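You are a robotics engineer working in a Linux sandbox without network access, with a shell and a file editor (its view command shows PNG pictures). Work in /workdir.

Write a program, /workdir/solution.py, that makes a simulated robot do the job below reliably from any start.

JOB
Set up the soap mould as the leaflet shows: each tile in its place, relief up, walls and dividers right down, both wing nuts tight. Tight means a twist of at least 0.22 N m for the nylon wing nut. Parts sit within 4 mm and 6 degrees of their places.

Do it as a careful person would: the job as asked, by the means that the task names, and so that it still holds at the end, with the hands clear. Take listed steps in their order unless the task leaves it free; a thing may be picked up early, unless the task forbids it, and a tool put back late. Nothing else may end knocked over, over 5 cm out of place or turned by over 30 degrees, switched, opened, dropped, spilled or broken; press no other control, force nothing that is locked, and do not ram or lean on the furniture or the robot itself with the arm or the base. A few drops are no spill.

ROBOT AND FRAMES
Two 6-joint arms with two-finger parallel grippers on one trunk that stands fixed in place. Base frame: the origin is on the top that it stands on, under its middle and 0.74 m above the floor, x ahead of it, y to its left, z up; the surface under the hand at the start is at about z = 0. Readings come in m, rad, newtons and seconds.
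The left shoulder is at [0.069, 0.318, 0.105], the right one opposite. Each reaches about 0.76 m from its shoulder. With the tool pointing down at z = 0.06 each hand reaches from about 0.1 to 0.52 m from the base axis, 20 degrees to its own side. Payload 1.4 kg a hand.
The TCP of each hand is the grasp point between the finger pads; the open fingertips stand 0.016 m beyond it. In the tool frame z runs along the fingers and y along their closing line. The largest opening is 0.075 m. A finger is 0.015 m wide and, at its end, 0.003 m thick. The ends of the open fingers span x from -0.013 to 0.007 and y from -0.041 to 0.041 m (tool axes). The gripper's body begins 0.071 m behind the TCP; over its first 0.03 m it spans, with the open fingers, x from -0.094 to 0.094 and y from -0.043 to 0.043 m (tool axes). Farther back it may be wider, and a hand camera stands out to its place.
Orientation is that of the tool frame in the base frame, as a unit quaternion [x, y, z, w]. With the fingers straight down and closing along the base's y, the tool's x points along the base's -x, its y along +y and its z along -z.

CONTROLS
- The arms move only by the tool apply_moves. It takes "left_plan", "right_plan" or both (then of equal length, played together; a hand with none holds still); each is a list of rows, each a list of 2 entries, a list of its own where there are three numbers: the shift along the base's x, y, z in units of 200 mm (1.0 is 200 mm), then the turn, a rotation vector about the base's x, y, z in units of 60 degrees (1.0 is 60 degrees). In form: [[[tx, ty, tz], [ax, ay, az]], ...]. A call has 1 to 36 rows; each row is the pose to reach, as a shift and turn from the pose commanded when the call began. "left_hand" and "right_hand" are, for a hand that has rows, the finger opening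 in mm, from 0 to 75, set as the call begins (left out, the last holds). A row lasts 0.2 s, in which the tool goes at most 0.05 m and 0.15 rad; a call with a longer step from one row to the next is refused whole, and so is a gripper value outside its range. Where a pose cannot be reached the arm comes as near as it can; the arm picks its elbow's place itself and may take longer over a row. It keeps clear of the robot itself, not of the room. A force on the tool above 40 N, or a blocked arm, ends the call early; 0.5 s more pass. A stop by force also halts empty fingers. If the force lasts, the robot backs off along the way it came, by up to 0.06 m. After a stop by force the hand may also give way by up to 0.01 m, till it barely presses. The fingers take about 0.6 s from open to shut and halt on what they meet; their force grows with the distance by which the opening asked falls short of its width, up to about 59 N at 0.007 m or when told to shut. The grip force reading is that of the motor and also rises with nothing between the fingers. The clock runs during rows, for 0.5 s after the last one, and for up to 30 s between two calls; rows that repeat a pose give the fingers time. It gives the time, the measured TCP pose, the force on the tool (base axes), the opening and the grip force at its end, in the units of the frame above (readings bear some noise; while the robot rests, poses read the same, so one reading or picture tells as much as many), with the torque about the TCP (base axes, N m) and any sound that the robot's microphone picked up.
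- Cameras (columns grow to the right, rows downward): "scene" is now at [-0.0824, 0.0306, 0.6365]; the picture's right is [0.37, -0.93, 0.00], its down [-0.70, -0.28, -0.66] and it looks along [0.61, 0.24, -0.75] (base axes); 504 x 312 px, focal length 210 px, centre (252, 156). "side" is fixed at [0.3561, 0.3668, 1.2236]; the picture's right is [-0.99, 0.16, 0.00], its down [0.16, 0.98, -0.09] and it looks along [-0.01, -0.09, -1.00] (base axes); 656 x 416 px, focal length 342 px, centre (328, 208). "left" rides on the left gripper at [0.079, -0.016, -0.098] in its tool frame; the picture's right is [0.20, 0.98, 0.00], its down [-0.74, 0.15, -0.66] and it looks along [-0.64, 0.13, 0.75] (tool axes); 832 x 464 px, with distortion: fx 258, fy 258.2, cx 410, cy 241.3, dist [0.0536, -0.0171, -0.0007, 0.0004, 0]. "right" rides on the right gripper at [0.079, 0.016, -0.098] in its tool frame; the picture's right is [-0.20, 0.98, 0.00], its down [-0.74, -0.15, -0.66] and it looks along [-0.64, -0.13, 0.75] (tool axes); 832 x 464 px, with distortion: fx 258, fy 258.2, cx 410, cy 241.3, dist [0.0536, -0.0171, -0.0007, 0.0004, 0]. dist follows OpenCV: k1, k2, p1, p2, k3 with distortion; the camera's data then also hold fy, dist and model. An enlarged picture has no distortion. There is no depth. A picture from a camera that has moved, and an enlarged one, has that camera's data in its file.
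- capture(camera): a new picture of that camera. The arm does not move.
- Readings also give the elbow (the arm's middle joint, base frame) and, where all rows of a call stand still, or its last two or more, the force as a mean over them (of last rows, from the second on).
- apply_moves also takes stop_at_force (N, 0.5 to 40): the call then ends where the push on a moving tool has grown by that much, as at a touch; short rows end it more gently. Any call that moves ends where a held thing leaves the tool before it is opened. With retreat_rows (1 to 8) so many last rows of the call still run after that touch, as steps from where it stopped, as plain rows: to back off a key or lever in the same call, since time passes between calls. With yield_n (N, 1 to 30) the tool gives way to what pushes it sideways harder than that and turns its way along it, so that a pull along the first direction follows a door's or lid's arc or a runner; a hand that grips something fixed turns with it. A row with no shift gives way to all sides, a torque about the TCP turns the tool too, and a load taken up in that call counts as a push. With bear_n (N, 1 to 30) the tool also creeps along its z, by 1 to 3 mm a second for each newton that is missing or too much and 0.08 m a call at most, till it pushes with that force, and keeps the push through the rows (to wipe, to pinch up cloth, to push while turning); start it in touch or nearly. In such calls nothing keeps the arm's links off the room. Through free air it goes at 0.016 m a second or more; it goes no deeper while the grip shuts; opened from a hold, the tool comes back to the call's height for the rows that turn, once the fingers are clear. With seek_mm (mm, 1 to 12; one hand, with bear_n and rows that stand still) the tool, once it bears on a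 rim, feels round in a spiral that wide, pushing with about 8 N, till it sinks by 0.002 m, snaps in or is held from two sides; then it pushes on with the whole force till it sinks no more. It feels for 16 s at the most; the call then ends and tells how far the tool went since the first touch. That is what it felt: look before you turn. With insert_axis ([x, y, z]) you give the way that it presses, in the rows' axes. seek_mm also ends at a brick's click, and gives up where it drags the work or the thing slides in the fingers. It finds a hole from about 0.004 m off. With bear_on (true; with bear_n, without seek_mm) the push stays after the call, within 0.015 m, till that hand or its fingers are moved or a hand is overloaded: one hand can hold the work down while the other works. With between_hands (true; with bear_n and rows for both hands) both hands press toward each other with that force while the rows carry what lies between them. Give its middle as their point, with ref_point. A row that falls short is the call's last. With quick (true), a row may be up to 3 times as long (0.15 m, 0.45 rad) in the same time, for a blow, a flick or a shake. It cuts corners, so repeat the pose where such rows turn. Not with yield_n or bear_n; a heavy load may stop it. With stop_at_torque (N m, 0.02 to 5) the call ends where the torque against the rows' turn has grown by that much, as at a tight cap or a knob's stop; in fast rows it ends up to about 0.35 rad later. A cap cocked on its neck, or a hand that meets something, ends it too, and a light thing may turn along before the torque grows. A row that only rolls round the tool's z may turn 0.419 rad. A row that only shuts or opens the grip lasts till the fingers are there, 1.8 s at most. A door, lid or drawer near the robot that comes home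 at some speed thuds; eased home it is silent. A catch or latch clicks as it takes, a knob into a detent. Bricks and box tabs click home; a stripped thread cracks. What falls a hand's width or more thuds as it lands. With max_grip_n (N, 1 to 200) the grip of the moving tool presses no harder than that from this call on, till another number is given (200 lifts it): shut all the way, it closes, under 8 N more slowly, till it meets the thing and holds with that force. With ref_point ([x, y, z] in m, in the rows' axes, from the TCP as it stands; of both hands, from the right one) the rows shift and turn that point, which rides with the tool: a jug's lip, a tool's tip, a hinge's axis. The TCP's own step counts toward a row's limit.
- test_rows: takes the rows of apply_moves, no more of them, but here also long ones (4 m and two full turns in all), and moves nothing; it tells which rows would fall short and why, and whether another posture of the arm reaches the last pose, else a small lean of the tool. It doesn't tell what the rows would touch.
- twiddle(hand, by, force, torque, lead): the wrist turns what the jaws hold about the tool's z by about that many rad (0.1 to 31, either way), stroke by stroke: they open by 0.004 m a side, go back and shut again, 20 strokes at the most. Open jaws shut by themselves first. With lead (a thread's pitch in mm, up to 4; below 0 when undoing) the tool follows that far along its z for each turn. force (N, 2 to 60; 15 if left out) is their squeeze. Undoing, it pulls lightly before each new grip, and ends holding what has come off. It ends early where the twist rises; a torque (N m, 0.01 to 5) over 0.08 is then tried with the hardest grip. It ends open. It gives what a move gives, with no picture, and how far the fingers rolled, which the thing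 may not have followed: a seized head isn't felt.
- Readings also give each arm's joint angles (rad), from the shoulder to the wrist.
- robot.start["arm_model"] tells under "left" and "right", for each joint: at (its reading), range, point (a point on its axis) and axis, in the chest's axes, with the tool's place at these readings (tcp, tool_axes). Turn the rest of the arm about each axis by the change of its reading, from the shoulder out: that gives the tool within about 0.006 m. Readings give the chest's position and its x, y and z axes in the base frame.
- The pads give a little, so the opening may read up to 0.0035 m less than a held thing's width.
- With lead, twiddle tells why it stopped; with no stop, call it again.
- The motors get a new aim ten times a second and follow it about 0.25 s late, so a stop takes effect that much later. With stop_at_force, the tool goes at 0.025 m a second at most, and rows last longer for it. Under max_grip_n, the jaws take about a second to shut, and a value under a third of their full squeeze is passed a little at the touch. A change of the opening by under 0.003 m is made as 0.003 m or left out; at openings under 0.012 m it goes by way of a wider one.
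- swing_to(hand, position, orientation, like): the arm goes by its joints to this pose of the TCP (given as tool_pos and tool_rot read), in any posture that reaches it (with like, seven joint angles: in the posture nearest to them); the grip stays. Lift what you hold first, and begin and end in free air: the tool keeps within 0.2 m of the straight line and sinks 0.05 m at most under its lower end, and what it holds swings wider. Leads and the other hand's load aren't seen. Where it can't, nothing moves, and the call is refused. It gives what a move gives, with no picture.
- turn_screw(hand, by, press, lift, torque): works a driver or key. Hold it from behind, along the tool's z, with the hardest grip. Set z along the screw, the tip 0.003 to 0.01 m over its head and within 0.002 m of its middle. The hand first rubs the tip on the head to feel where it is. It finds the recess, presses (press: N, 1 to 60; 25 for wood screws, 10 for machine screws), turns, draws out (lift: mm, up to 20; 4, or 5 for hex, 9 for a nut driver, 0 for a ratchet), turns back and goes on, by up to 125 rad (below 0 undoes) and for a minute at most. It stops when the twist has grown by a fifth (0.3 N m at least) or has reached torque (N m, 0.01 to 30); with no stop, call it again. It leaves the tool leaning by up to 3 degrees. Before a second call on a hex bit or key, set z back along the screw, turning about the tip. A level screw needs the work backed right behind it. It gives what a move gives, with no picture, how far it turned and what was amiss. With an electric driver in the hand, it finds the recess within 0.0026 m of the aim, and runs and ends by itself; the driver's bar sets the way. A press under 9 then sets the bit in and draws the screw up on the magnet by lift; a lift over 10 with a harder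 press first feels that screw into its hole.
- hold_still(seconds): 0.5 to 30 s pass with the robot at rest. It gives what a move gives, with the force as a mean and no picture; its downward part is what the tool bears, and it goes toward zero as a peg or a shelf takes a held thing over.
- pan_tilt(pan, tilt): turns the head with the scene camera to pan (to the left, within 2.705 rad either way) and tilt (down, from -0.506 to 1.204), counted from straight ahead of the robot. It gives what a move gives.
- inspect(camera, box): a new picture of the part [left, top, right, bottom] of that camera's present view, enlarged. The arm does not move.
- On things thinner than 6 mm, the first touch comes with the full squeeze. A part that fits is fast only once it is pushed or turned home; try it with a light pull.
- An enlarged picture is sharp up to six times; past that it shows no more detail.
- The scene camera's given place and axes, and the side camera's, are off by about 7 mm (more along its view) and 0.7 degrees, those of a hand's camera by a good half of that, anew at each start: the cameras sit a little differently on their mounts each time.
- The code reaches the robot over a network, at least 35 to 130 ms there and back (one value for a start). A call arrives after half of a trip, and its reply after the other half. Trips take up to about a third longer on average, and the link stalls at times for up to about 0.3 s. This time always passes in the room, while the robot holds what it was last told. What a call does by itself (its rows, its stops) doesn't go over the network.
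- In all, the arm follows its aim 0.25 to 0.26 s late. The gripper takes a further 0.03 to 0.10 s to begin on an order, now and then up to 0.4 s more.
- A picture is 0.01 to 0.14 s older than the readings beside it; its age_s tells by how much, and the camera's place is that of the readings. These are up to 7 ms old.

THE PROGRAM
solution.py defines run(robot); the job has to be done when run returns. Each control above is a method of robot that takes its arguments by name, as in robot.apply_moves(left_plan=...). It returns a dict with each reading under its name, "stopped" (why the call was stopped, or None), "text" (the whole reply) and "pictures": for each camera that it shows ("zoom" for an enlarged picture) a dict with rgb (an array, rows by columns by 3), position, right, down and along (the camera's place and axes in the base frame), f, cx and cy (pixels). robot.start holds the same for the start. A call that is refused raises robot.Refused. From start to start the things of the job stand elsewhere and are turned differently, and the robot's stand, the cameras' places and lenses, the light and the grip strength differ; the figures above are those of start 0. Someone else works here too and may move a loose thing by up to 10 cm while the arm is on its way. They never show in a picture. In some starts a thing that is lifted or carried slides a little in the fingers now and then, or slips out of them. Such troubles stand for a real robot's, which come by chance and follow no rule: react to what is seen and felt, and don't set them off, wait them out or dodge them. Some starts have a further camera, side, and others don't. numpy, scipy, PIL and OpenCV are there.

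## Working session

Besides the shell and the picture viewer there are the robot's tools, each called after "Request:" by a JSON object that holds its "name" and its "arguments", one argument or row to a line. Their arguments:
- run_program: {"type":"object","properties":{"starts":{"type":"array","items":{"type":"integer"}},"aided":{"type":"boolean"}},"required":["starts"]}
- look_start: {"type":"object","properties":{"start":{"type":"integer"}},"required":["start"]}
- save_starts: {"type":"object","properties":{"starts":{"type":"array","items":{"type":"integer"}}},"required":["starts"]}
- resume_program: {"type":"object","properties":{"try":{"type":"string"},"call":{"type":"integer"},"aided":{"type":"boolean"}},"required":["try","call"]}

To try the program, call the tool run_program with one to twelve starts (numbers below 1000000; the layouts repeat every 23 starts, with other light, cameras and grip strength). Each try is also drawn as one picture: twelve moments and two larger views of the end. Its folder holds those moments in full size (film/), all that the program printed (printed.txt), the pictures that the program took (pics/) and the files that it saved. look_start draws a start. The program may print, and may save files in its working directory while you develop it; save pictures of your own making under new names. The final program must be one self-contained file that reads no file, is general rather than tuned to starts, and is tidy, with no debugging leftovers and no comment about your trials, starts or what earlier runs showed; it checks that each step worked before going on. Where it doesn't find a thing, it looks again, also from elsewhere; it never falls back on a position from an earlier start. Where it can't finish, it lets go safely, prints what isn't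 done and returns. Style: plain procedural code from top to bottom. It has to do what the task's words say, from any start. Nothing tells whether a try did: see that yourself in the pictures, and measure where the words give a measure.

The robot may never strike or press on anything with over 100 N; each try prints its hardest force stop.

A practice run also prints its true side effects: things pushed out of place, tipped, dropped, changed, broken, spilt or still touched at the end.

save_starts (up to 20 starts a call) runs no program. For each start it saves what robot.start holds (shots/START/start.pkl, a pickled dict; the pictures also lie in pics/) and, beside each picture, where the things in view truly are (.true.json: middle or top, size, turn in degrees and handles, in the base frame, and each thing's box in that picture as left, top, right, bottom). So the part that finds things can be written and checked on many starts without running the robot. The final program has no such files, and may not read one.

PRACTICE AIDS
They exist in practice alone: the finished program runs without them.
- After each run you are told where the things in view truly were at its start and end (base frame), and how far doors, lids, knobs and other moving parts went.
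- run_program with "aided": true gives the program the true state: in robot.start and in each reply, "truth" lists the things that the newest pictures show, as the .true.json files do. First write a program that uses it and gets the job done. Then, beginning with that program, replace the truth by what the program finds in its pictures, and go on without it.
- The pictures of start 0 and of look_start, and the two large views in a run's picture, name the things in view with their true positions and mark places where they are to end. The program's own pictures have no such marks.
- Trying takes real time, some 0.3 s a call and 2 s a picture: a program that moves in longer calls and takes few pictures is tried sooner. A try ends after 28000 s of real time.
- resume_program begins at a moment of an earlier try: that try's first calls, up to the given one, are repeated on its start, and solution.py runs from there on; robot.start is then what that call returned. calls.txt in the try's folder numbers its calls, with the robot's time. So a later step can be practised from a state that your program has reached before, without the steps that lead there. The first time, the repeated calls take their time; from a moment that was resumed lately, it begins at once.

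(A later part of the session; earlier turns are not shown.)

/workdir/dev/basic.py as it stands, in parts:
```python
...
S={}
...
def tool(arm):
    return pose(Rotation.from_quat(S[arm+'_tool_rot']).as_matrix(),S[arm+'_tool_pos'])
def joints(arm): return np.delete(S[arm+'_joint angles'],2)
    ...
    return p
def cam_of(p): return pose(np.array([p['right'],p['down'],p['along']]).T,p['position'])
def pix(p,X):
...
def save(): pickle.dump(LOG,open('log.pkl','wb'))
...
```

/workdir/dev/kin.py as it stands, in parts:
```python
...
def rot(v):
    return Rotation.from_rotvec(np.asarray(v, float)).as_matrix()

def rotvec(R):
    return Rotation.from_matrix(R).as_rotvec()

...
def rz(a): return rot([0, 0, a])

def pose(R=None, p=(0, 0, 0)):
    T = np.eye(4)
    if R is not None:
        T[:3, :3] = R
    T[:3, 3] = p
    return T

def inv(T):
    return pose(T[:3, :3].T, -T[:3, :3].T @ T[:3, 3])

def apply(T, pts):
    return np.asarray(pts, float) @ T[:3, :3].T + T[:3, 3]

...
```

View /workdir/dev/a.png

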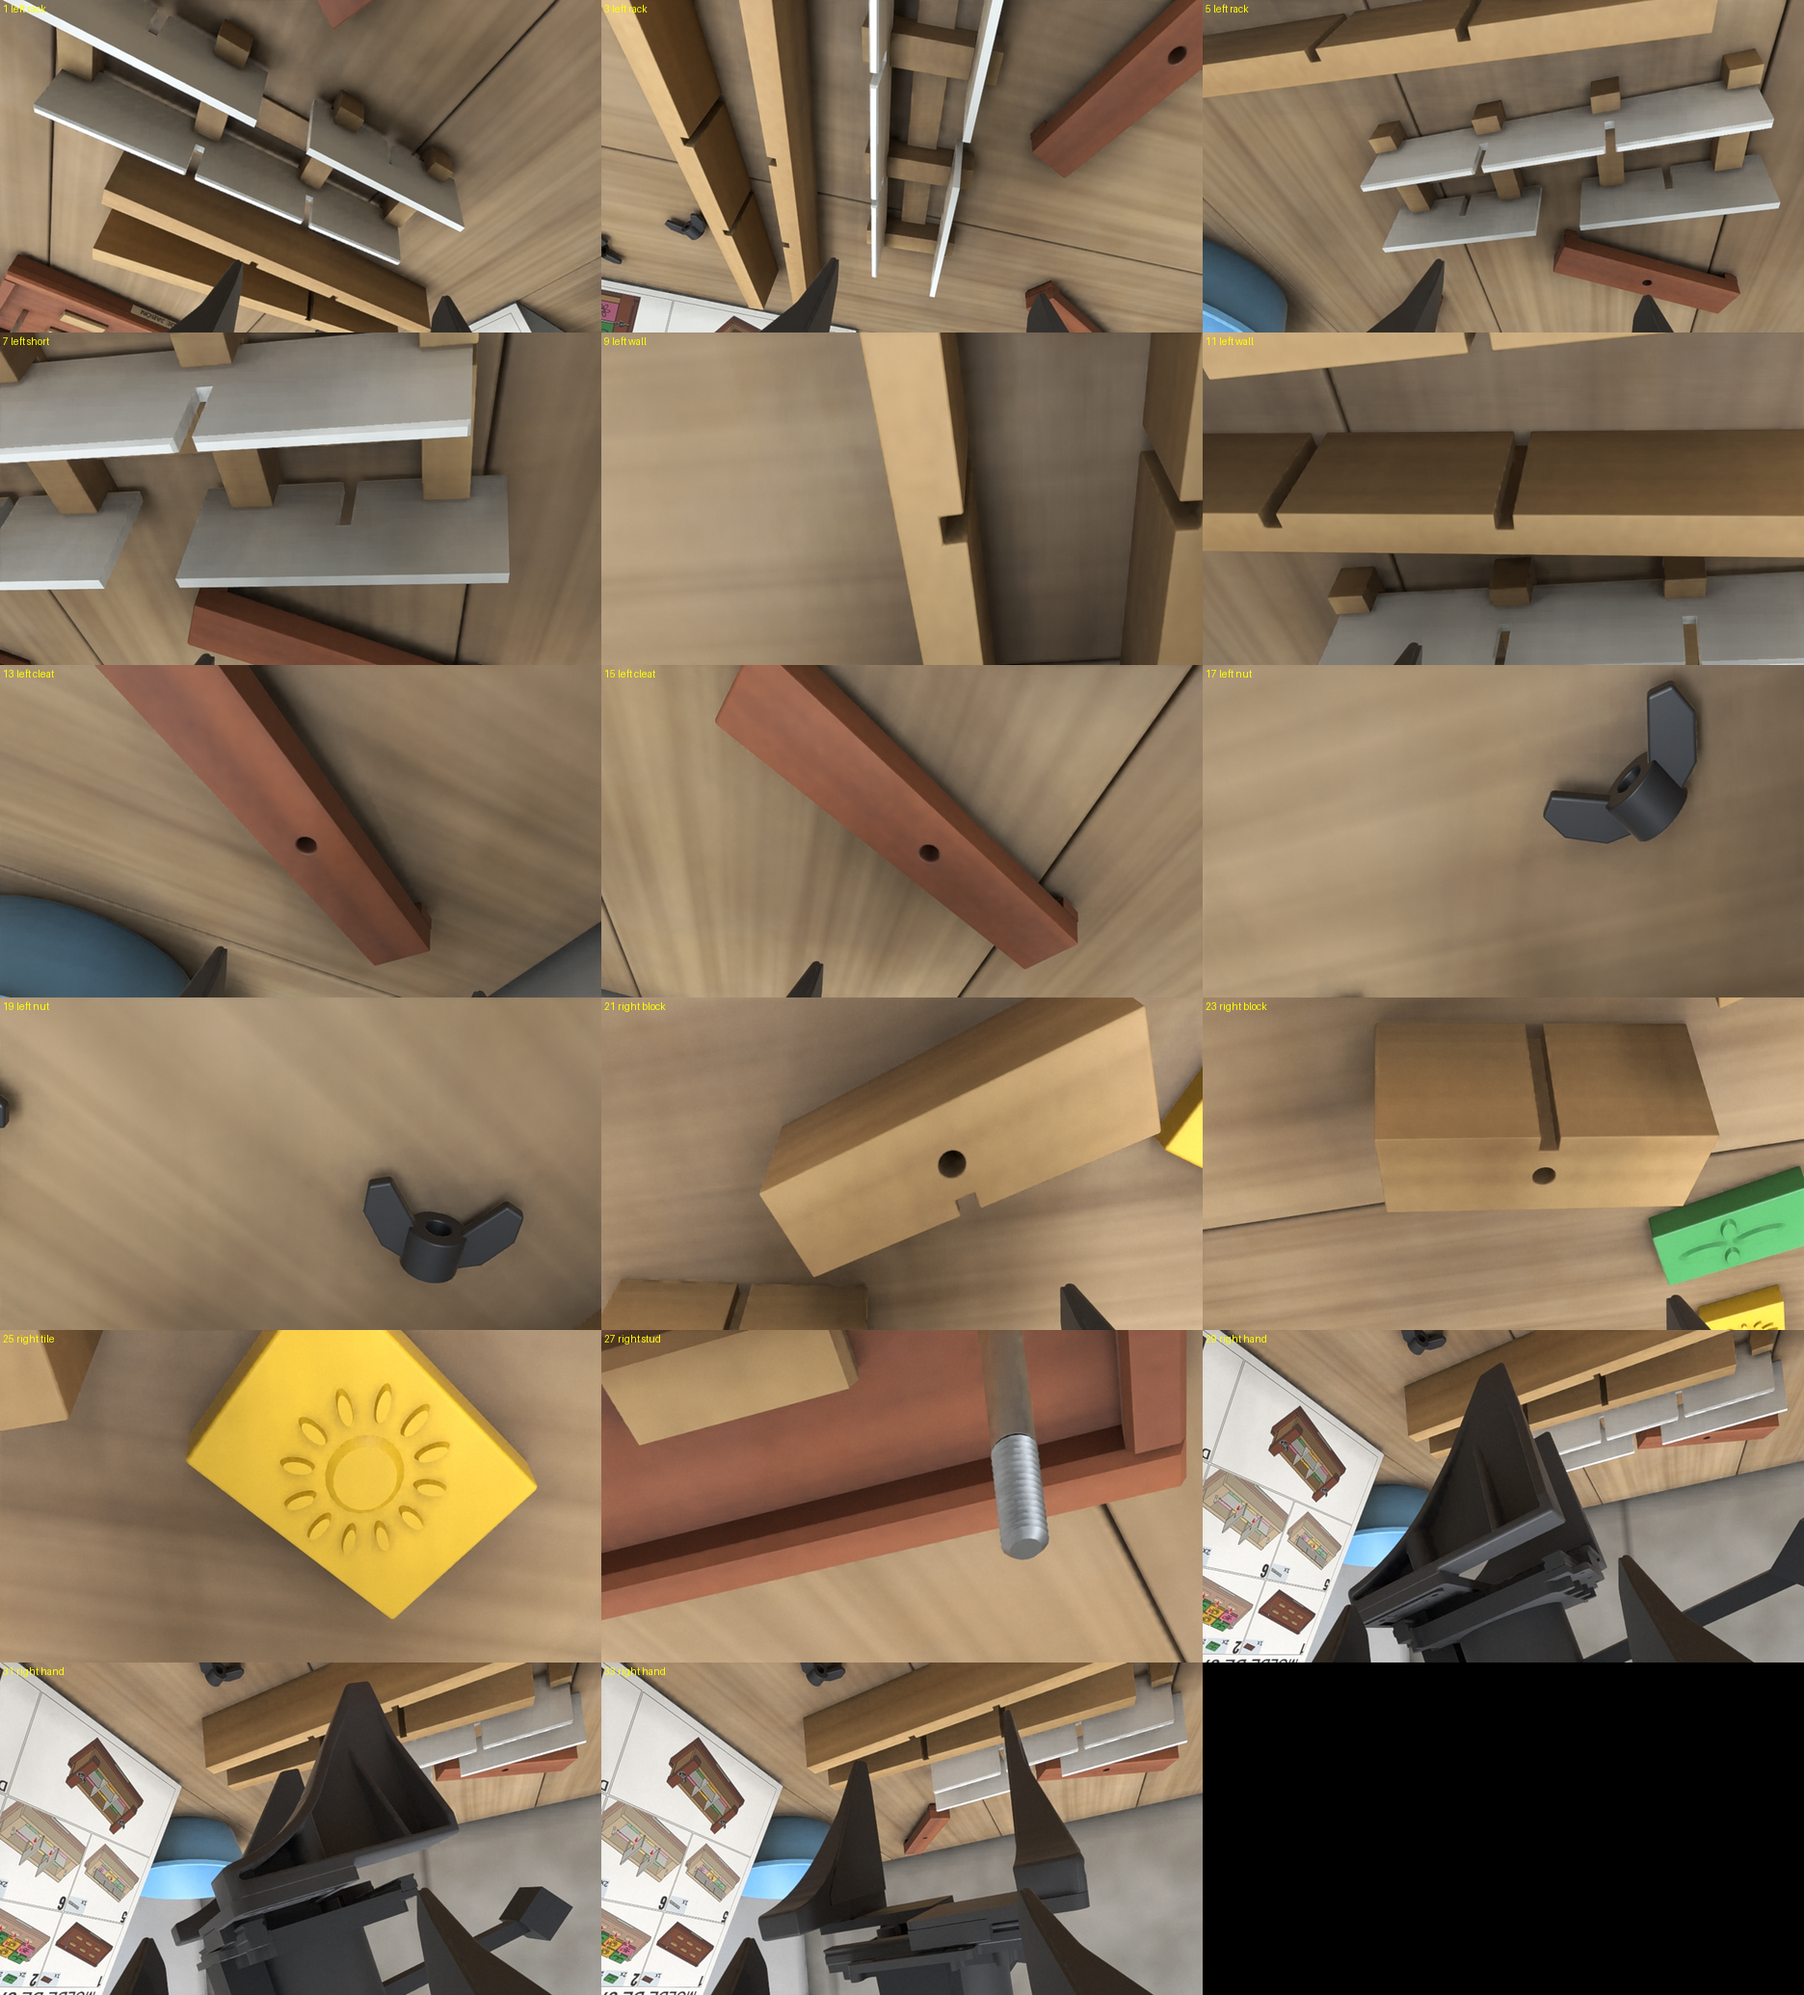

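```bash
cd /workdir && cat > dev/vision.py <<'EOF'
import cv2
from scipy.spatial import ConvexHull

# ---------------------------------------------------------------- shapes made of convex solids
COLOURS = {"table": (150, 126, 95), "red": (150, 86, 66), "pine": (200, 163, 106), "white": (225, 228, 228),
           "pink": (228, 125, 175), "yellow": (235, 188, 45), "green": (62, 155, 80), "steel": (165, 168, 172),
           "hole": (45, 30, 20), "black": (48, 47, 48), "unknown": (128, 128, 128)}
MATERIALS = list(COLOURS)
OPPONENT = np.array([[0.33, 0.33, 0.33], [2.5, -2.5, 0.0], [0.0, 2.0, -2.0]], np.float32)
ALBEDO = np.array(list(COLOURS.values()), float)

def cuboid(x0, x1, y0, y1, z0, z1):
    return [(x, y, z) for x in (x0, x1) for y in (y0, y1) for z in (z0, z1)]

def ring(x, y, z, radius, n=12):
    return [(x + radius * np.cos(a), y + radius * np.sin(a), z) for a in np.arange(n) * 2 * np.pi / n]

def shape(solids):
    """Packs (material, corners in mm) pairs into planes for ray casting and points along the edges."""
    planes, points, tangents, corners, links = [], [], [], [], []
    for _, pts in solids:
        pts = np.array(pts, float) / 1000
        eq = ConvexHull(pts).equations
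        eq = eq[np.unique(np.round(eq, 5) + 0.0, axis=0, return_index=True)[1]]
        on = (np.abs(pts @ eq[:, :3].T + eq[:, 3]) < 2e-6).astype(int)
        for i, j in zip(*np.nonzero(np.triu(on @ on.T >= 2, 1))):
            length = np.linalg.norm(pts[j] - pts[i])
            n = max(int(length / 0.001), 1)
            f = (np.arange(n) + 0.5) / n
            points.append(pts[i] + f[:, None] * (pts[j] - pts[i]))
            tangents.append(np.tile((pts[j] - pts[i]) / n, (n, 1)))
            links.append(np.c_[np.full(n, i + len(corners)), np.full(n, j + len(corners)), f])
        planes.append(eq)
        corners += list(pts)
    boxes = np.array([[np.min(p, 0), np.max(p, 0)] for _, p in solids]) / 1000
    return {"planes": planes, "material": [MATERIALS.index(m) for m, _ in solids], "points": np.vstack(points),
            "tangents": np.vstack(tangents), "corners": np.array(corners), "links": np.vstack(links), "boxes": boxes,
            "box": np.array([boxes[:, 0].min(0), boxes[:, 1].max(0)])}

def through_box(o, d, box):
    a, b = (box[0] - 1e-4 - o) / d, (box[1] + 1e-4 - o) / d
    return np.maximum(np.minimum(a, b).max(1), 0) < np.maximum(a, b).min(1)

def cast(origin, rays, scene):
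    """First hit of each ray: distance, material and surface normal. scene holds (name, shape, pose)."""
    depth = np.where(rays[:, 2] < -1e-6, -origin[2] / np.minimum(rays[:, 2], -1e-6), 9.0)
    material = np.where(depth < 2, MATERIALS.index("table"), MATERIALS.index("unknown"))
    normal = np.tile([0.0, 0.0, 1.0], (len(rays), 1))
    depth = depth * 1.1 + 0.01
    for _, s, T in scene:
        o, d = (origin - T[:3, 3]) @ T[:3, :3], rays @ T[:3, :3] + 1e-12
        near = np.nonzero(through_box(o, d, s["box"]))[0]
        if not len(near):
            continue
        d = d[near]
        for eq, m in zip(s["planes"], s["material"]):
            slope = eq[:, :3] @ d.T + 1e-15
            t = -(eq[:, :3] @ o + eq[:, 3])[:, None] / slope
            t_in = np.where(slope < 0, t, -9)
            enter = t_in.max(0)
            hit = (enter < np.where(slope > 0, t, 9).min(0)) & (enter > 0) & (enter < depth[near])
            k = near[hit]
            depth[k], material[k], normal[k] = enter[hit], m, eq[t_in[:, hit].argmax(0), :3] @ T[:3, :3].T
    return depth, material, normal

# ---------------------------------------------------------------- pictures
def camera_pose(picture):
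    R = np.array([picture["right"], picture["down"], picture["along"]]).T
    return pose(Rotation.from_matrix(R).as_matrix(), picture["position"])

def opponent(rgb):
    return np.log(rgb + 10).astype(np.float32) @ OPPONENT.T

def make_view(picture, body, mount):
    return {"rgb": cv2.GaussianBlur(picture["rgb"].astype(np.float32), (0, 0), 0.6), "f": picture["f"],
            "centre": np.array([picture["cx"], picture["cy"]]) - 0.5, "size": np.array(picture["rgb"].shape[1::-1]),
            "body": body, "mount": mount}

def project(view, pts):
    return view["centre"] + view["f"] * pts[..., :2] / np.maximum(pts[..., 2:], 1e-3)

def rays_of(view, C, uv):
    return np.c_[(uv - view["centre"]) / view["f"], np.ones(len(uv))] @ C[:3, :3].T

def sample(image, uv):
    flat = uv.reshape(-1, 2).astype(np.float32)
    pad = np.zeros((-len(flat) % 1024, 2), np.float32)
    out = cv2.remap(image, np.vstack([flat, pad]).reshape(-1, 1024, 2), None, cv2.INTER_LINEAR, borderMode=cv2.BORDER_REPLICATE)
    return out.reshape(-1, *image.shape[2:])[:len(flat)].reshape(uv.shape[:-1] + image.shape[2:])

def visible_edges(view, scene, poses, wanted, spacing=5.0):
    """Edge points of the wanted bodies that show in a view, each with the colour step expected across it."""
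    C = poses[view["body"]] @ view["mount"]
    placed = [(name, s, poses[name] @ local) for name, s, local in scene]
    found = []
    for k, (name, s, T) in enumerate(placed):
        if name not in wanted:
            continue
        M = inv(C) @ T
        pts = apply(M, s["points"])
        uv = project(view, pts)
        step = project(view, pts + s["tangents"] @ M[:3, :3].T) - uv
        length = np.linalg.norm(step, axis=1) + 1e-9
        keep = np.nonzero((pts[:, 2] > 0.02) & (uv > 4).all(1) & (uv < view["size"] - 5).all(1))[0]
        keep = keep[np.diff(np.floor(np.cumsum(length[keep]) / spacing), prepend=0) > 0]
        found.append(np.c_[np.full(len(keep), k), keep, apply(scene[k][2], s["points"][keep]), uv[keep],
                           step[keep, ::-1] * [1, -1] / length[keep, None], pts[keep, 2]])
    found = np.vstack(found + [np.zeros((0, 10))])
    uv, across = found[:, 5:7], found[:, 7:9]
    depth, _, _ = cast(C[:3, 3], rays_of(view, C, uv), placed)
    found = found[depth > found[:, 9] - 0.0008]
    uv, across, n = found[:, 5:7], found[:, 7:9], len(found)
    depth, material, normal = cast(C[:3, 3], rays_of(view, C, np.vstack([uv - across, uv + across])), placed)
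    shade = 0.55 + 0.45 * np.clip(normal[:, 2] * 1.15, -0.5, 1)
    colour = opponent(ALBEDO[material] * shade[:, None])
    change = colour[n:] - colour[:n]
    known = material != MATERIALS.index("unknown")
    keep = (np.linalg.norm(change, axis=1) > 0.2) & known[:n] & known[n:] & (np.minimum(depth[:n], depth[n:]) > found[:, 9] - 0.012)
    found = found[keep]
    return {"item": found[:, 0].astype(int), "index": found[:, 1].astype(int), "body": np.array([scene[int(k)][0] for k in found[:, 0]], str),
            "point": found[:, 2:5], "change": change[keep], "across": found[:, 7:9], "uv": found[:, 5:7],
            "sides": np.c_[material[:n], material[n:]][keep], "shade": np.c_[shade[:n], shade[n:]][keep]}

def edge_candidates(view, edges, uv, reach):
    """Up to three places along each edge's normal where the picture changes in the expected way."""
    t = np.arange(-int(reach) - 3, int(reach) + 4)
    across = edges["across"]
    line = uv[:, None] + t[None, :, None] * across[:, None]
    profile = sum(sample(view["rgb"], line + k * (across[:, None, ::-1] * [1, -1])) for k in (-1.5, 0, 1.5)) / 3
    colour = opponent(profile)
    step = colour[:, 4:] - colour[:, :-4] + colour[:, 3:-1] - colour[:, 1:-3]
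    size = np.linalg.norm(edges["change"], axis=1, keepdims=True)
    agree = np.einsum("ntc,nc->nt", step, edges["change"] / size) / 1.8
    slope = np.linalg.norm(profile[:, 3:-1] - profile[:, 1:-3], axis=2)
    a, b, c = slope[:, :-2], slope[:, 1:-1], slope[:, 2:]
    cosine = agree * 1.8 / (np.linalg.norm(step, axis=2) + 1e-6)
    quality = (np.clip(agree / np.minimum(size, 0.9), 0, 1) * np.clip(cosine * 1.5, 0, 1))[:, 1:-1]
    quality = np.where((b >= a) & (b > c) & (b > 4) & (quality > 0.12), quality, 0)
    offset = t[3:-3] + 0.5 * (a - c) / np.minimum(a - 2 * b + c, -1e-6)
    best = np.argsort(-quality, axis=1)[:, :3]
    return np.take_along_axis(offset, best, 1) + (uv * across).sum(1, keepdims=True), np.take_along_axis(quality, best, 1)

def edge_points(edges, poses):
    world = np.zeros_like(edges["point"])
    for name in set(edges["body"]):
        k = edges["body"] == name
        world[k] = apply(poses[name], edges["point"][k])
    return world

def skew(v):
    return np.array([[0, -v[2], v[1]], [v[2], 0, -v[0]], [-v[1], v[0], 0]])

def nudged(T, d):
    return pose(rot(d[3:]) @ T[:3, :3], T[:3, 3] + d[:3])

def prior(body, parent, nominal, mm, degrees, axes=None):
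    """Says that body lies at nominal in its parent's frame, give or take so much along and about the given axes."""
    sigma = np.r_[np.broadcast_to(mm, 3) / 1000, np.radians(np.broadcast_to(degrees, 3))]
    return {"body": body, "parent": parent, "nominal": nominal, "sigma": sigma, "axes": nominal[:3, :3] if axes is None else axes}

def prior_terms(priors, poses, free):
    H, g = np.zeros((6 * len(free),) * 2), np.zeros(6 * len(free))
    for p in priors:
        P = poses[p["parent"]] if p["parent"] else np.eye(4)
        T, want, A = poses[p["body"]], P @ p["nominal"], np.kron(np.eye(2), (P[:3, :3] @ p["axes"]).T) / p["sigma"][:, None]
        error = A @ np.r_[T[:3, 3] - want[:3, 3], rotvec(T[:3, :3] @ want[:3, :3].T)]
        J = np.zeros((6, 6 * len(free)))
        if p["body"] in free:
            J[:, 6 * free.index(p["body"]):][:, :6] = A
        if p["parent"] in free:
            lever = np.eye(6)
            lever[:3, 3:] = -skew(T[:3, 3] - P[:3, 3])
            J[:, 6 * free.index(p["parent"]):][:, :6] = -A @ lever
        H += J.T @ J
        g += J.T @ error
    return H, g

def edge_residuals(view, edges, poses, free, width):
    C = poses[view["body"]] @ view["mount"]
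    world = edge_points(edges, poses)
    pts = apply(inv(C), world)
    across = edges["across"]
    gaps = (project(view, pts) * across).sum(1, keepdims=True) - edges["at"]
    merit = edges["quality"] * np.clip(1 - (gaps / width) ** 2, 0, 1) ** 2
    best = merit.argmax(1)[:, None]
    gap, weight = np.take_along_axis(gaps, best, 1)[:, 0], np.take_along_axis(merit, best, 1)[:, 0]
    push = view["f"] / pts[:, 2:] * np.c_[across, -(across * pts[:, :2]).sum(1) / pts[:, 2]] @ C[:3, :3].T
    J = np.zeros((len(gap), 6 * len(free)))
    for i, name in enumerate(free):
        sign = (edges["body"] == name) - float(view["body"] == name)
        if sign.any():
            J[:, 6 * i:6 * i + 6] = sign[:, None] * np.c_[push, np.cross(world - poses[name][:3, 3], push)]
    return gap, weight, J, push

def fit(views, scene, poses, priors, free, wanted=None, reaches=(10, 5, 3), spacing=5.0):
    """Moves the free bodies till their edges meet the pictures' edges.
    Returns the poses, each body's (share of edge points found, edge points) and the covariance."""
    poses, wanted = dict(poses), set(wanted or free)
    for reach in reaches:
        seen = []
        for view in views:
            edges = visible_edges(view, scene, poses, wanted, spacing)
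            if len(edges["uv"]):
                edges["at"], edges["quality"] = edge_candidates(view, edges, edges["uv"], reach)
                seen.append((view, edges))
        for width in np.linspace(1.6, 0.6, 4) * reach:
            H, g = prior_terms(priors, poses, free)
            for view, edges in seen:
                gap, weight, J, _ = edge_residuals(view, edges, poses, free, width)
                weight = weight / max(width / 2.5, 1) ** 2
                H += J.T @ (J * weight[:, None])
                g += J.T @ (gap * weight)
            d = -np.linalg.solve(H + 1e-6 * np.eye(len(g)), g)
            for i, name in enumerate(free):
                poses[name] = nudged(poses[name], d[6 * i:6 * i + 6])
    bodies, good = [], []
    for view, edges in seen:
        edges["gap"], edges["weight"], _, _ = edge_residuals(view, edges, poses, [], 2.5)
        bodies += list(edges["body"])
        good += list((edges["weight"] > 0.1) & (np.abs(edges["gap"]) < 1.3))
    bodies, good = np.array(bodies, str), np.array(good)
    support = {name: (good[bodies == name].mean() if (bodies == name).any() else 0.0, int((bodies == name).sum())) for name in wanted}
    return {"poses": poses, "support": support, "cov": np.linalg.inv(H + 1e-6 * np.eye(len(g))), "free": free, "seen": seen}

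def gradient_maps(view, blur):
    if ("maps", blur) not in view:
        scale = max(blur / 1.5, 1)
        small = cv2.resize(view["rgb"], None, fx=1 / scale, fy=1 / scale, interpolation=cv2.INTER_AREA)
        colour = opponent(small)
        g = np.stack([cv2.Sobel(colour, cv2.CV_32F, 1, 0), cv2.Sobel(colour, cv2.CV_32F, 0, 1)], 2) / 4
        g /= np.sqrt((g ** 2).sum((2, 3), keepdims=True) + 0.25 ** 2)
        view["maps", blur] = [cv2.GaussianBlur(np.ascontiguousarray(g[:, :, k]), (0, 0), min(blur / scale, 1.2)) for k in range(2)], scale
    return view["maps", blur]

def search(views, scene, poses, moved, spread, wanted, centre=None, axes=None, tries=1500):
    """Coarse search: moves the listed bodies together, within spread (m, rad), to where the wanted edges fit best."""
    rng = np.random.default_rng(0)
    centre = poses[moved[0]][:3, 3] if centre is None else centre
    axes = np.eye(3) if axes is None else axes
    spread = np.asarray(spread, float)
    seen = []
    for view in views:
        edges = visible_edges(view, scene, poses, set(wanted), 6.0)
        pick = rng.permutation(len(edges["uv"]))[:300 // len(views)]
        moving = np.isin(edges["body"][pick], moved) != (view["body"] in moved)
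        pick = pick[moving]
        if len(pick):
            way = edges["change"][pick] / np.linalg.norm(edges["change"][pick], axis=1, keepdims=True)
            seen.append((view, edge_points(edges, poses)[pick] - centre, edges["across"][pick], way))
    if not seen:
        return dict(poses)
    def places(d, view, pts):
        R, shift = Rotation.from_rotvec(d[:, 3:] @ axes.T).as_matrix(), d[:, None, :3] @ axes.T
        C = poses[view["body"]] @ view["mount"]
        pts = (pts - shift) @ R if view["body"] in moved else pts @ R.transpose(0, 2, 1) + shift
        return project(view, (pts + centre - C[:3, 3]) @ C[:3, :3])
    d = rng.normal(size=(tries, 6)) * spread
    d[0] = 0
    stray = max(np.median(np.linalg.norm(places(d[:50], v, p) - places(d[:1], v, p), axis=2)) for v, p, _, _ in seen)
    blurs = [b for b in (12, 8, 5, 3) if b < stray / 2.2] + [2, 1.5]
    for blur in blurs:
        score = -0.004 * ((d / (spread + 1e-9)) ** 2).sum(1) * sum(len(p) for _, p, _, _ in seen)
        for view, pts, across, way in seen:
            (gx, gy), scale = gradient_maps(view, blur)
            uv = places(d, view, pts)
            at = (uv + 0.5) / scale - 0.5
            answer = ((sample(gx, at) * across[:, :1] + sample(gy, at) * across[:, 1:]) * way).sum(2)
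            score += (np.maximum(answer, -0.05) * ((uv > 0) & (uv < view["size"])).all(2)).sum(1)
        elite = d[np.argsort(-score)[:20]]
        step = spread * min(0.45, 1.0 * blur / stray)
        d = np.vstack([elite, np.repeat(elite, 35, 0) + rng.normal(size=(700, 6)) * step * rng.uniform(0.3, 1.3, (700, 1))])
    R = rot(axes @ elite[0, 3:])
    M = pose(R, centre + axes @ elite[0, :3] - R @ centre)
    return {name: M @ T if name in moved else T for name, T in poses.items()}
EOF
cat > dev/dbg.py <<'EOF'
from PIL import Image
def draw(view,scene,poses,wanted,scale=2,spacing=3.0,reach=3):
    im=cv2.resize(np.clip(view['rgb'],0,255).astype(np.uint8),None,fx=scale,fy=scale,interpolation=cv2.INTER_CUBIC)
    e=visible_edges(view,scene,poses,set(wanted),spacing)
    if len(e['uv']):
        e['at'],e['quality']=edge_candidates(view,e,e['uv'],reach)
        gap,w,_,_=edge_residuals(view,e,poses,[],2.5)
        for p,g,ww in zip(e['uv'],gap,w):
            q=np.round((p+0.5)*scale-0.5).astype(int)
            cv2.circle(im,(int(q[0]),int(q[1])),1 if scale>1.4 else 0,(0,255,255) if ww>0.1 and abs(g)<1.3 else (255,0,0),-1)
    return im
def sheet(ims,cols,out='dev/a.png'):
    h=max(i.shape[0] for i in ims);w=max(i.shape[1] for i in ims)
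    M=np.zeros((h*((len(ims)+cols-1)//cols),w*cols,3),np.uint8)
    for k,i in enumerate(ims): M[(k//cols)*h:,(k%cols)*w:][:i.shape[0],:i.shape[1]]=i
    Image.fromarray(M).save(out)
def tool_of(S,arm): return pose(Rotation.from_quat(S[arm+'_tool_rot']).as_matrix(),S[arm+'_tool_pos'])
def diff(A,B): return np.r_[(A[:3,3]-B[:3,3])*1e3,np.degrees(rotvec(A[:3,:3]@B[:3,:3].T))]
np.set_printoptions(precision=2,suppress=True,linewidth=200)
EOF
cat > dev/geo1.py <<'EOF'
import pickle,time
for f in ['kin','vision','dbg']: exec(open(f'dev/{f}.py').read())
P0=dict(H=12,rim=11,rh=8,ch=2,px=73,py=26.5,pa=20,pb=10,ph=5,pc=2,sx=122.5,sr=3)
def base_solids(p):
    H,r,t,c=p['H'],p['rim'],p['H']+p['rh'],p['ch']
    s=[('red',cuboid(-152,152,-78,78,0,H))]
    for k in (-1,1):
        s.append(('red',[(x,k*y,z) for x in(-152,152) for y,z in[(78,H),(78,t),(78-r+c,t),(78-r,t-c),(78-r,H)]]))
        s.append(('red',[(k*x,y,z) for y in(-78+r,78-r) for x,z in[(152,H),(152,t),(152-r+c,t),(152-r,t-c),(152-r,H)]]))
        s.append(('steel',ring(k*p['sx'],0,79,p['sr'])+ring(k*p['sx'],0,93,p['sr'])+ring(k*p['sx'],0,94,p['sr']-1)))
        s.append(('unknown',ring(k*p['sx'],0,H,3,6)+ring(k*p['sx'],0,79,3,6)))
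        for i in(-1,0,1):
            x,y,a,b,h,c2=i*p['px'],k*p['py'],p['pa'],p['pb'],p['ph'],p['pc']
            s.append(('pine',cuboid(x-a,x+a,y-b,y+b,H,H+h-c2)+cuboid(x-a+c2,x+a-c2,y-b+c2,y+b-c2,H+h,H+h)[::2]))
    return s
if __name__=='__main__':
    L=pickle.load(open('runs/005_start1/log.pkl','rb'))
    sh=shape(base_solids(P0))
    scene=[('base',sh,np.eye(4))]
    B=pose(rz(np.radians(166)),[0.266,-0.021,0])
    ims=[]
    for i in [2,6,3,12]:
        l=L[i]; v=make_view(l['pic'],'cam',np.eye(4)); C=camera_pose(l['pic'])
        poses={'base':B,'cam':C}
        t=time.time()
        sp=[.008,.008,.008,.012,.012,.012] if l['cam'] in('scene','side') else [.008,.008,.008,.05,.05,.05]
        poses=search([v],scene,poses,['cam'],sp,['base']); t1=time.time()
        r=fit([v],scene,poses,[prior('cam',None,C,10,3)],['cam'],['base'])
        print(i,r['support'],diff(r['poses']['cam'],C),t1-t,time.time()-t1)
        ims.append(draw(v,scene,r['poses'],['base'],scale=900/v['size'][0]))
    sheet(ims,2)
EOF
python3 dev/geo1.py
```

```text
2 {'base': (np.float64(0.696969696969697), 495)} [-12.34   8.78 -16.07   0.3   -2.09   0.57] 0.2185840606689453 0.024646997451782227
6 {'base': (np.float64(0.653211009174312), 545)} [-3.8  -1.07 -8.97  1.2  -1.31  0.61] 0.1721820831298828 0.025598764419555664
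3 {'base': (np.float64(0.6165501165501166), 858)} [ 2.96  3.13 -3.6  -0.1   0.02  0.06] 0.20507287979125977 0.03282284736633301
12 {'base': (np.float64(0.6910420475319927), 547)} [-12.8   -0.31  -1.26  -1.97   1.47   0.14] 0.18940401077270508 0.023294687271118164
```

View /workdir/dev/a.png

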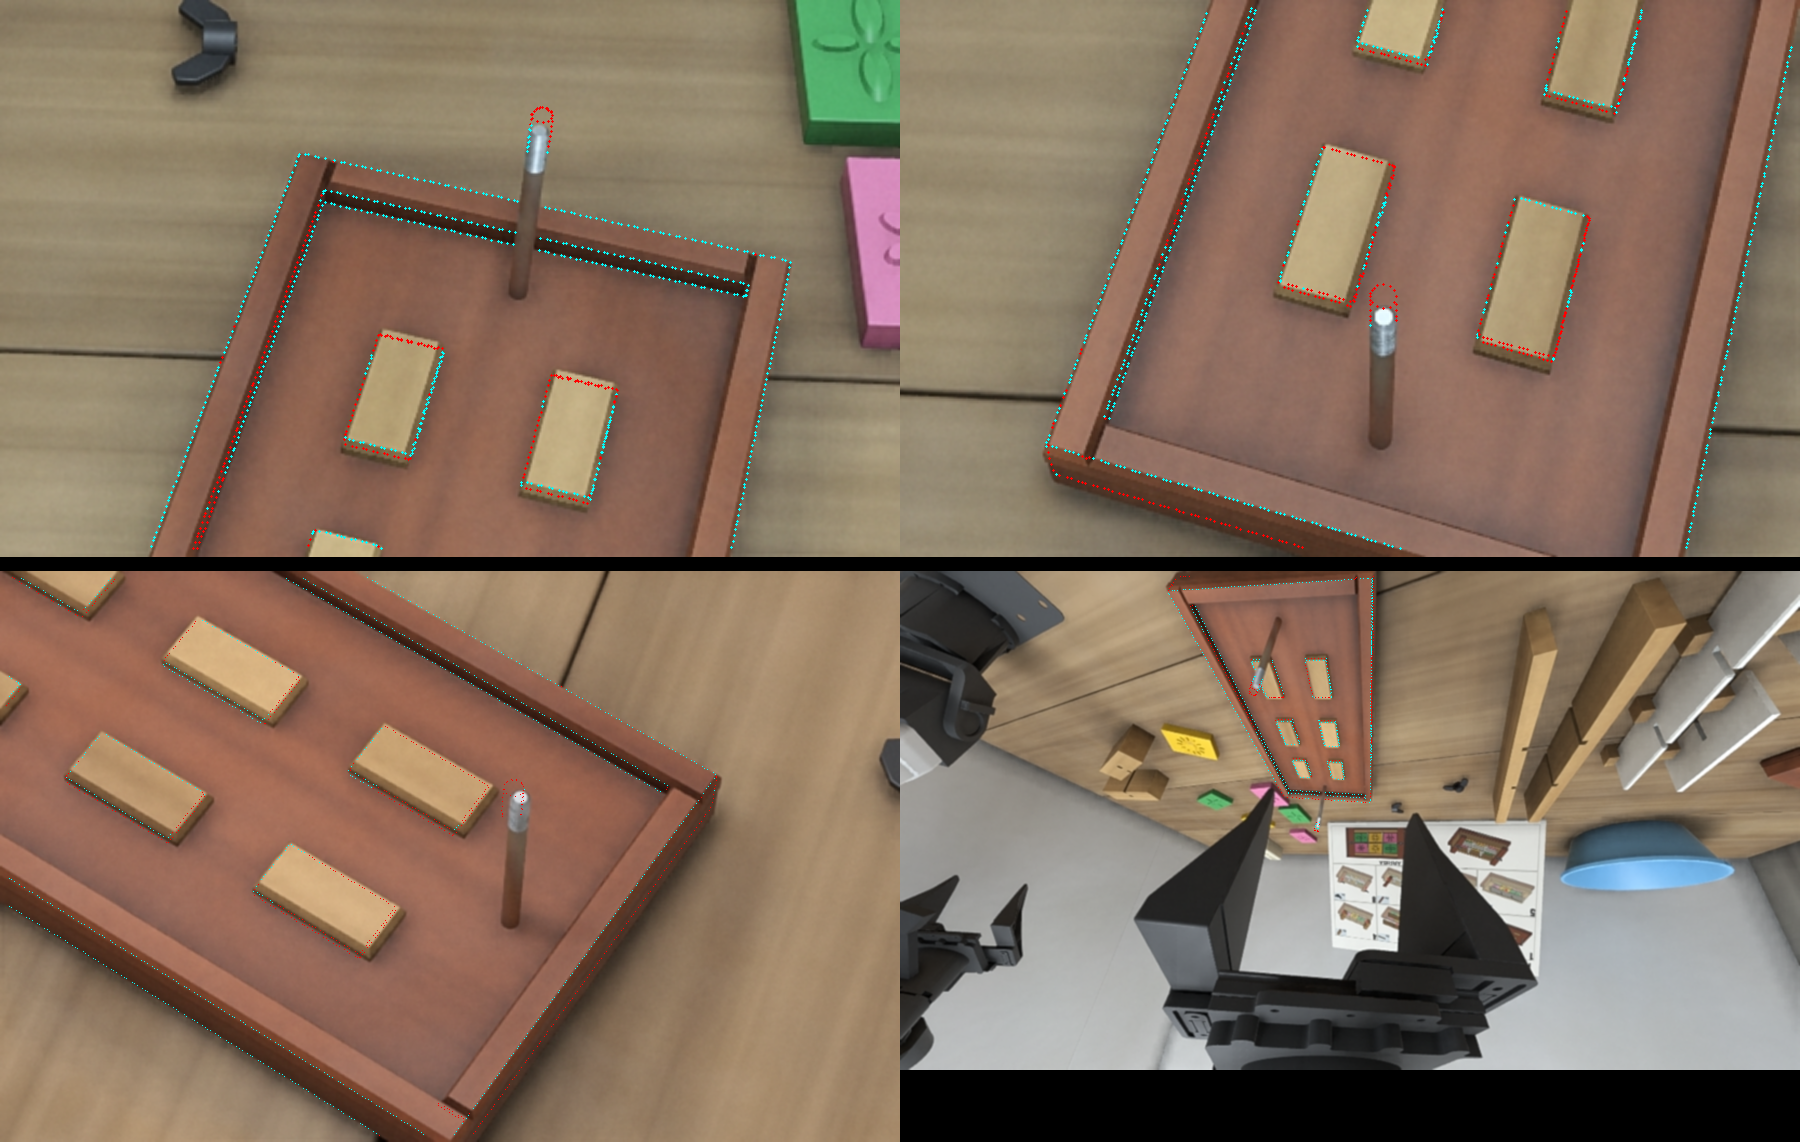

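```bash
cd /workdir && cat > dev/bundle.py <<'EOF'
def corners_of(solids): return np.vstack([np.array(p,float) for _,p in solids])/1000
def bundle(views,items,P,vary,poses,priors,free,reaches=(6,4,3,2,2),wanted=None,extra=[],psig=3.0):
    """items: list of (body, solids_fn, local)"""
    P=dict(P); poses=dict(poses); Pinit=dict(P)
    for reach in reaches:
        cache={}
        for _,fn,_ in items:
            if fn not in cache:
                c0=corners_of(fn(P)); cache[fn]=(shape(fn(P)),np.stack([(corners_of(fn({**P,k:P[k]+0.01}))-c0)/0.01 for k in vary],-1))
        scene=[(b,cache[fn][0],l) for b,fn,l in items]
        seen=[]
        for v in views:
            sc=scene+extra
            if 'only' in v: sc=[(b,s,l) if (b in v['only']) else (b,s,pose(None,[0,0,-5])) for b,s,l in sc]
            e=visible_edges(v,sc,poses,set(wanted or [b for b,_,_ in items]),4.0)
            if not len(e['uv']): continue
            e['at'],e['quality']=edge_candidates(v,e,e['uv'],reach)
            D=np.zeros((len(e['uv']),3,len(vary)))
            for k,(b,fn,l) in enumerate(items):
                m=e['item']==k
                lk=cache[fn][0]['links'][e['index'][m]]; dC=cache[fn][1]
                D[m]=np.einsum('ij,njk->nik',l[:3,:3],dC[lk[:,0].astype(int)]*(1-lk[:,2,None,None])+dC[lk[:,1].astype(int)]*lk[:,2,None,None])
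            e['D']=D; seen.append((v,e))
        n=6*len(free)
        for width in np.linspace(1.5,0.7,4)*reach:
            H=np.zeros((n+len(vary),)*2); g=np.zeros(n+len(vary))
            H[:n,:n],g[:n]=prior_terms(priors,poses,free)
            H[n:,n:]+=np.eye(len(vary))/psig**2; g[n:]+=np.array([P[k]-Pinit[k] for k in vary])/psig**2
            for v,e in seen:
                gap,w,J,push=edge_residuals(v,e,poses,free,width)
                Rb=np.array([poses[b][:3,:3] for b in e['body']])
                J=np.c_[J,np.einsum('ni,nij,njk->nk',push,Rb,e['D'])]
                H+=J.T@(J*w[:,None]); g+=J.T@(gap*w)
            d=-np.linalg.solve(H+1e-6*np.eye(len(g)),g)
            for i,name in enumerate(free): poses[name]=nudged(poses[name],d[6*i:6*i+6])
            for i,k in enumerate(vary): P[k]+=d[n+i]
            for v,e in seen: e['point']=e['point']+e['D']@d[n:]
    sd=np.sqrt(np.diag(np.linalg.inv(H+1e-6*np.eye(len(g)))))[n:]
    print('  '.join(f'{k}={P[k]:.2f}({s:.2f})' for k,s in zip(vary,sd)))
    good=[]
    for v,e in seen:
        gap,w,_,_=edge_residuals(v,e,poses,[],2.5); good.append(((w>0.1)&(abs(gap)<1.0)).mean())
    print('good',np.array(good))
    return P,poses,[(b,shape(fn(P)),l) for b,fn,l in items]
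EOF
cat > dev/geo2.py <<'EOF'
import pickle,time
for f in ['kin','vision','dbg','bundle']: exec(open(f'dev/{f}.py').read())
P0=dict(H=18,rimx=11,rimy=11,rh=8,ch=2,px=73,py=26.5,pa=22,pb=11,ph=5,pc=2,sx=122.5,sr=3,top=94,L=152,W=78,L0=152,W0=78,ch2=2,pc2=2)
def base_solids(p):
    H,t,c,L,W=p['H'],p['H']+p['rh'],p['ch'],p['L'],p['W']
    s=[('red',cuboid(-L,L,-W,W,0,H))]
    for k in (-1,1):
        r=p['rimy']
        s.append(('red',[(x,k*y,z) for x in(-L,L) for y,z in[(W,H),(W,t),(W-r+c,t),(W-r,t-p['ch2']),(W-r,H)]]))
        r=p['rimx']
        s.append(('red',[(k*x,y,z) for y in(-W+p['rimy'],W-p['rimy']) for x,z in[(L,H),(L,t),(L-r+c,t),(L-r,t-p['ch2']),(L-r,H)]]))
        s.append(('steel',ring(k*p['sx'],0,79,p['sr'])+ring(k*p['sx'],0,p['top']-1,p['sr'])+ring(k*p['sx'],0,p['top'],p['sr']-1)))
        s.append(('unknown',ring(k*p['sx'],0,H,3,6)+ring(k*p['sx'],0,79,3,6)))
        for i in(-1,0,1):
            x,y,a,b,h,c2=i*p['px'],k*p['py'],p['pa'],p['pb'],p['ph'],p['pc']
            s.append(('pine',cuboid(x-a,x+a,y-b,y+b,H,H+h-p['pc2'])+cuboid(x-a+c2,x+a-c2,y-b+c2,y+b-c2,H+h,H+h)[::2]))
    return s
if __name__=='__main__':
    L=pickle.load(open('runs/005_start1/log.pkl','rb'))
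    scene=[('base',shape(base_solids(P0)),np.eye(4))]
    B=pose(rz(np.radians(166)),[0.266,-0.021,0])
    poses={'base':B}; views=[];priors=[];free=[]
    for i,l in enumerate(L):
        if l['tag']!='base': continue
        n=l['cam'] if l['cam'] in('scene','side') else f'c{i}'
        v=make_view(l['pic'],n,np.eye(4)); C=camera_pose(l['pic'])
        if n not in poses:
            poses[n]=C
            sp=[.008,.008,.008,.012,.012,.012] if l['cam'] in('scene','side') else [.008,.008,.008,.04,.04,.04]
            ps=search([v],scene,poses,[n],sp,['base'])
            r=fit([v],scene,ps,[prior(n,None,C,10,3)],[n],['base'])
            if r['support']['base'][0]<0.45 or r['support']['base'][1]<150: print('drop',i,r['support']); continue
            poses=r['poses']; priors.append(prior(n,None,C,10,3)); free.append(n)
        v['i']=i; views.append(v)
    vary=[k for k in P0 if k not in('L','L0','W0')]
    P,poses,scene=bundle(views,[('base',base_solids,np.eye(4))],P0,vary,poses,priors,free,reaches=(6,6,4,4,3,2,2))
    pickle.dump((P,poses),open('dev/geo2.pkl','wb'))
    for n in free:
        if n[0]=='c':
            l=L[int(n[1:])]; C=camera_pose(l['pic']); T=tool_of(l['S'],l['cam'])
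            Tt=poses[n]@inv(C)@T
            print(n,l['cam'],np.delete(l['S'][l['cam']+'_joint angles'],2),diff(Tt,T))
        else: print(n,diff(poses[n],[p for p in priors if p['body']==n][0]['nominal']))
    sheet([draw(v,scene,poses,['base'],scale=900/v['size'][0]) for v in views if v['i'] in(2,6)],2)
EOF
python3 dev/geo2.py
```

```text
H=17.76(0.10)  rimx=10.33(0.05)  rimy=10.78(0.04)  rh=8.62(0.06)  ch=1.58(0.12)  px=73.67(0.02)  py=26.73(0.01)  pa=20.81(0.01)  pb=8.69(0.01)  ph=5.60(0.06)  pc=-0.00(0.01)  sx=123.88(0.05)  sr=3.07(0.03)  top=93.24(0.14)  W=77.31(0.03)  ch2=2.66(0.06)  pc2=0.00(0.03)
good [0.85 0.78 0.87 0.81 0.92 0.82 0.91 0.8  0.83 0.9  0.78 0.84 0.89 0.81 0.86 0.83 0.89 0.82 0.82 0.82 0.74 0.82 0.77 0.86 0.8  0.79 0.88 0.91 0.74 0.9  0.85 0.77 0.83 0.85 0.87 0.82 0.79 0.75 0.88]
scene [-1.37  5.89 -0.83  0.52 -1.07  0.59]
side [ 0.75 -4.78  6.34  0.1  -0.02 -0.13]
c8 left [ 1.19 -0.56  2.23  0.91  1.68  0.18] [-14.23   0.81   2.1   -1.29   0.74  -0.11]
c9 left [ 0.73  0.05  1.7   1.07  1.25 -0.78] [-7.53  3.65  3.39 -1.2  -0.15  0.25]
c10 left [1.05 0.51 1.15 1.25 1.59 0.14] [-10.92  -2.27   1.76  -1.36   0.46   0.57]
c11 left [ 0.65  0.09  1.59  1.26  1.14 -1.11] [-4.47  4.53  3.53 -1.03 -0.27  0.3 ]
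c12 left [ 1.19 -0.31  1.8   1.26  1.85  0.6 ] [-15.59  -4.71   3.82  -1.35   0.86   0.17]
c13 left [ 0.92  0.29  1.47  1.09  1.49 -0.32] [-10.16   0.49   2.78  -1.19   0.18   0.35]
c14 left [ 0.96  0.28  1.5   1.29  1.41 -1.12] [-3.6   4.16  2.62 -1.   -0.14  1.  ]
c15 left [1.19 0.06 1.67 1.03 1.84 0.57] [-13.98  -4.41   1.03  -1.41   0.73   0.28]
c16 left [ 1.07  0.55  1.06  1.46  1.51 -0.79] [-7.7   1.59  2.27 -1.01  0.1   0.69]
c17 left [ 1.04 -0.04  1.76  1.26  1.94  1.15] [-11.78 -10.35   1.65  -1.97   0.34   0.44]
c18 left [ 0.88  0.1   1.59  1.16  1.38 -0.55] [-9.29  2.01  3.14 -1.17  0.02  0.32]
c19 left [ 1.13 -0.56  2.19  0.92  1.62  0.08] [-13.58   1.23   2.31  -1.32   0.63  -0.14]
c20 left [1.17 0.35 1.28 1.38 1.89 1.19] [-11.79  -9.87   1.43  -1.73   0.7    0.69]
c21 left [ 1.09  0.04  1.74  1.15  1.5  -0.33] [-11.04   1.42   2.01  -1.26   0.29   0.42]
c22 left [1.08 0.1  1.71 1.01 1.62 0.15] [-13.91  -1.64   2.57  -1.3    0.56   0.12]
c23 left [ 0.61  0.33  1.39  1.39  1.   -1.52] [-0.63  4.99  2.57 -0.97 -0.52  0.54]
c30 right [0.77 0.26 1.5  1.38 1.57 0.59] [ 1.11 -7.63 -1.26 -1.17 -0.71  3.07]
c31 right [ 1.04 -0.64  2.02  1.21  1.72  0.24] [ 2.48 -6.98  0.74 -2.47 -1.88  2.37]
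c32 right [ 1.06  0.29  1.46  1.39  1.65 -1.37] [ 4.24  7.   -0.73 -1.24 -1.21  3.3 ]
c33 right [0.69 0.17 1.6  1.38 1.54 1.38] [-5.7  -4.89 -2.01 -1.01 -0.66  3.4 ]
c34 right [ 1.02  0.43  1.24  1.39  1.48 -0.75] [ 8.18  1.42 -2.18 -1.36 -1.77  2.87]
c35 right [ 0.61 -0.61  2.15  1.12  1.26 -0.53] [ 4.32 -4.14 -0.73 -1.9  -2.54  2.33]
c36 right [ 0.94  0.1   1.66  1.06  1.49 -0.19] [ 6.18 -3.92 -1.75 -1.88 -1.92  2.7 ]
c37 right [0.87 0.23 1.54 1.39 1.72 1.62] [-6.3  -3.77 -1.8  -1.2  -0.19  3.3 ]
c38 right [ 0.49  0.13  1.65  1.36  1.15 -1.52] [ 6.06  2.33 -0.06 -0.67 -2.2   2.9 ]
c39 right [ 1.22  0.3   1.39  1.39  1.57 -0.16] [ 6.7  -0.48 -2.36 -1.51 -1.41  3.04]
c40 right [0.74 0.28 1.38 1.49 1.58 0.46] [ 1.14 -5.88 -0.08 -1.46 -0.43  3.41]
c41 right [1.1  0.26 1.47 1.48 2.05 1.78] [-4.47 -3.93 -1.81 -1.93  0.15  2.58]
c42 right [ 1.26 -0.16  1.85  1.19  1.99  0.97] [-0.02 -6.82 -1.59 -2.67 -1.3   2.43]
c43 right [1.14 0.15 1.54 1.26 1.58 0.06] [ 4.28 -2.63 -2.76 -1.69 -1.93  3.09]
c44 right [1.   0.17 1.57 1.38 1.53 1.62] [-5.11 -3.23 -5.97 -2.   -1.12  3.47]
c45 right [1.   0.44 1.17 1.45 1.58 0.03] [ 4.27 -2.67 -2.12 -1.64 -1.17  3.19]
```

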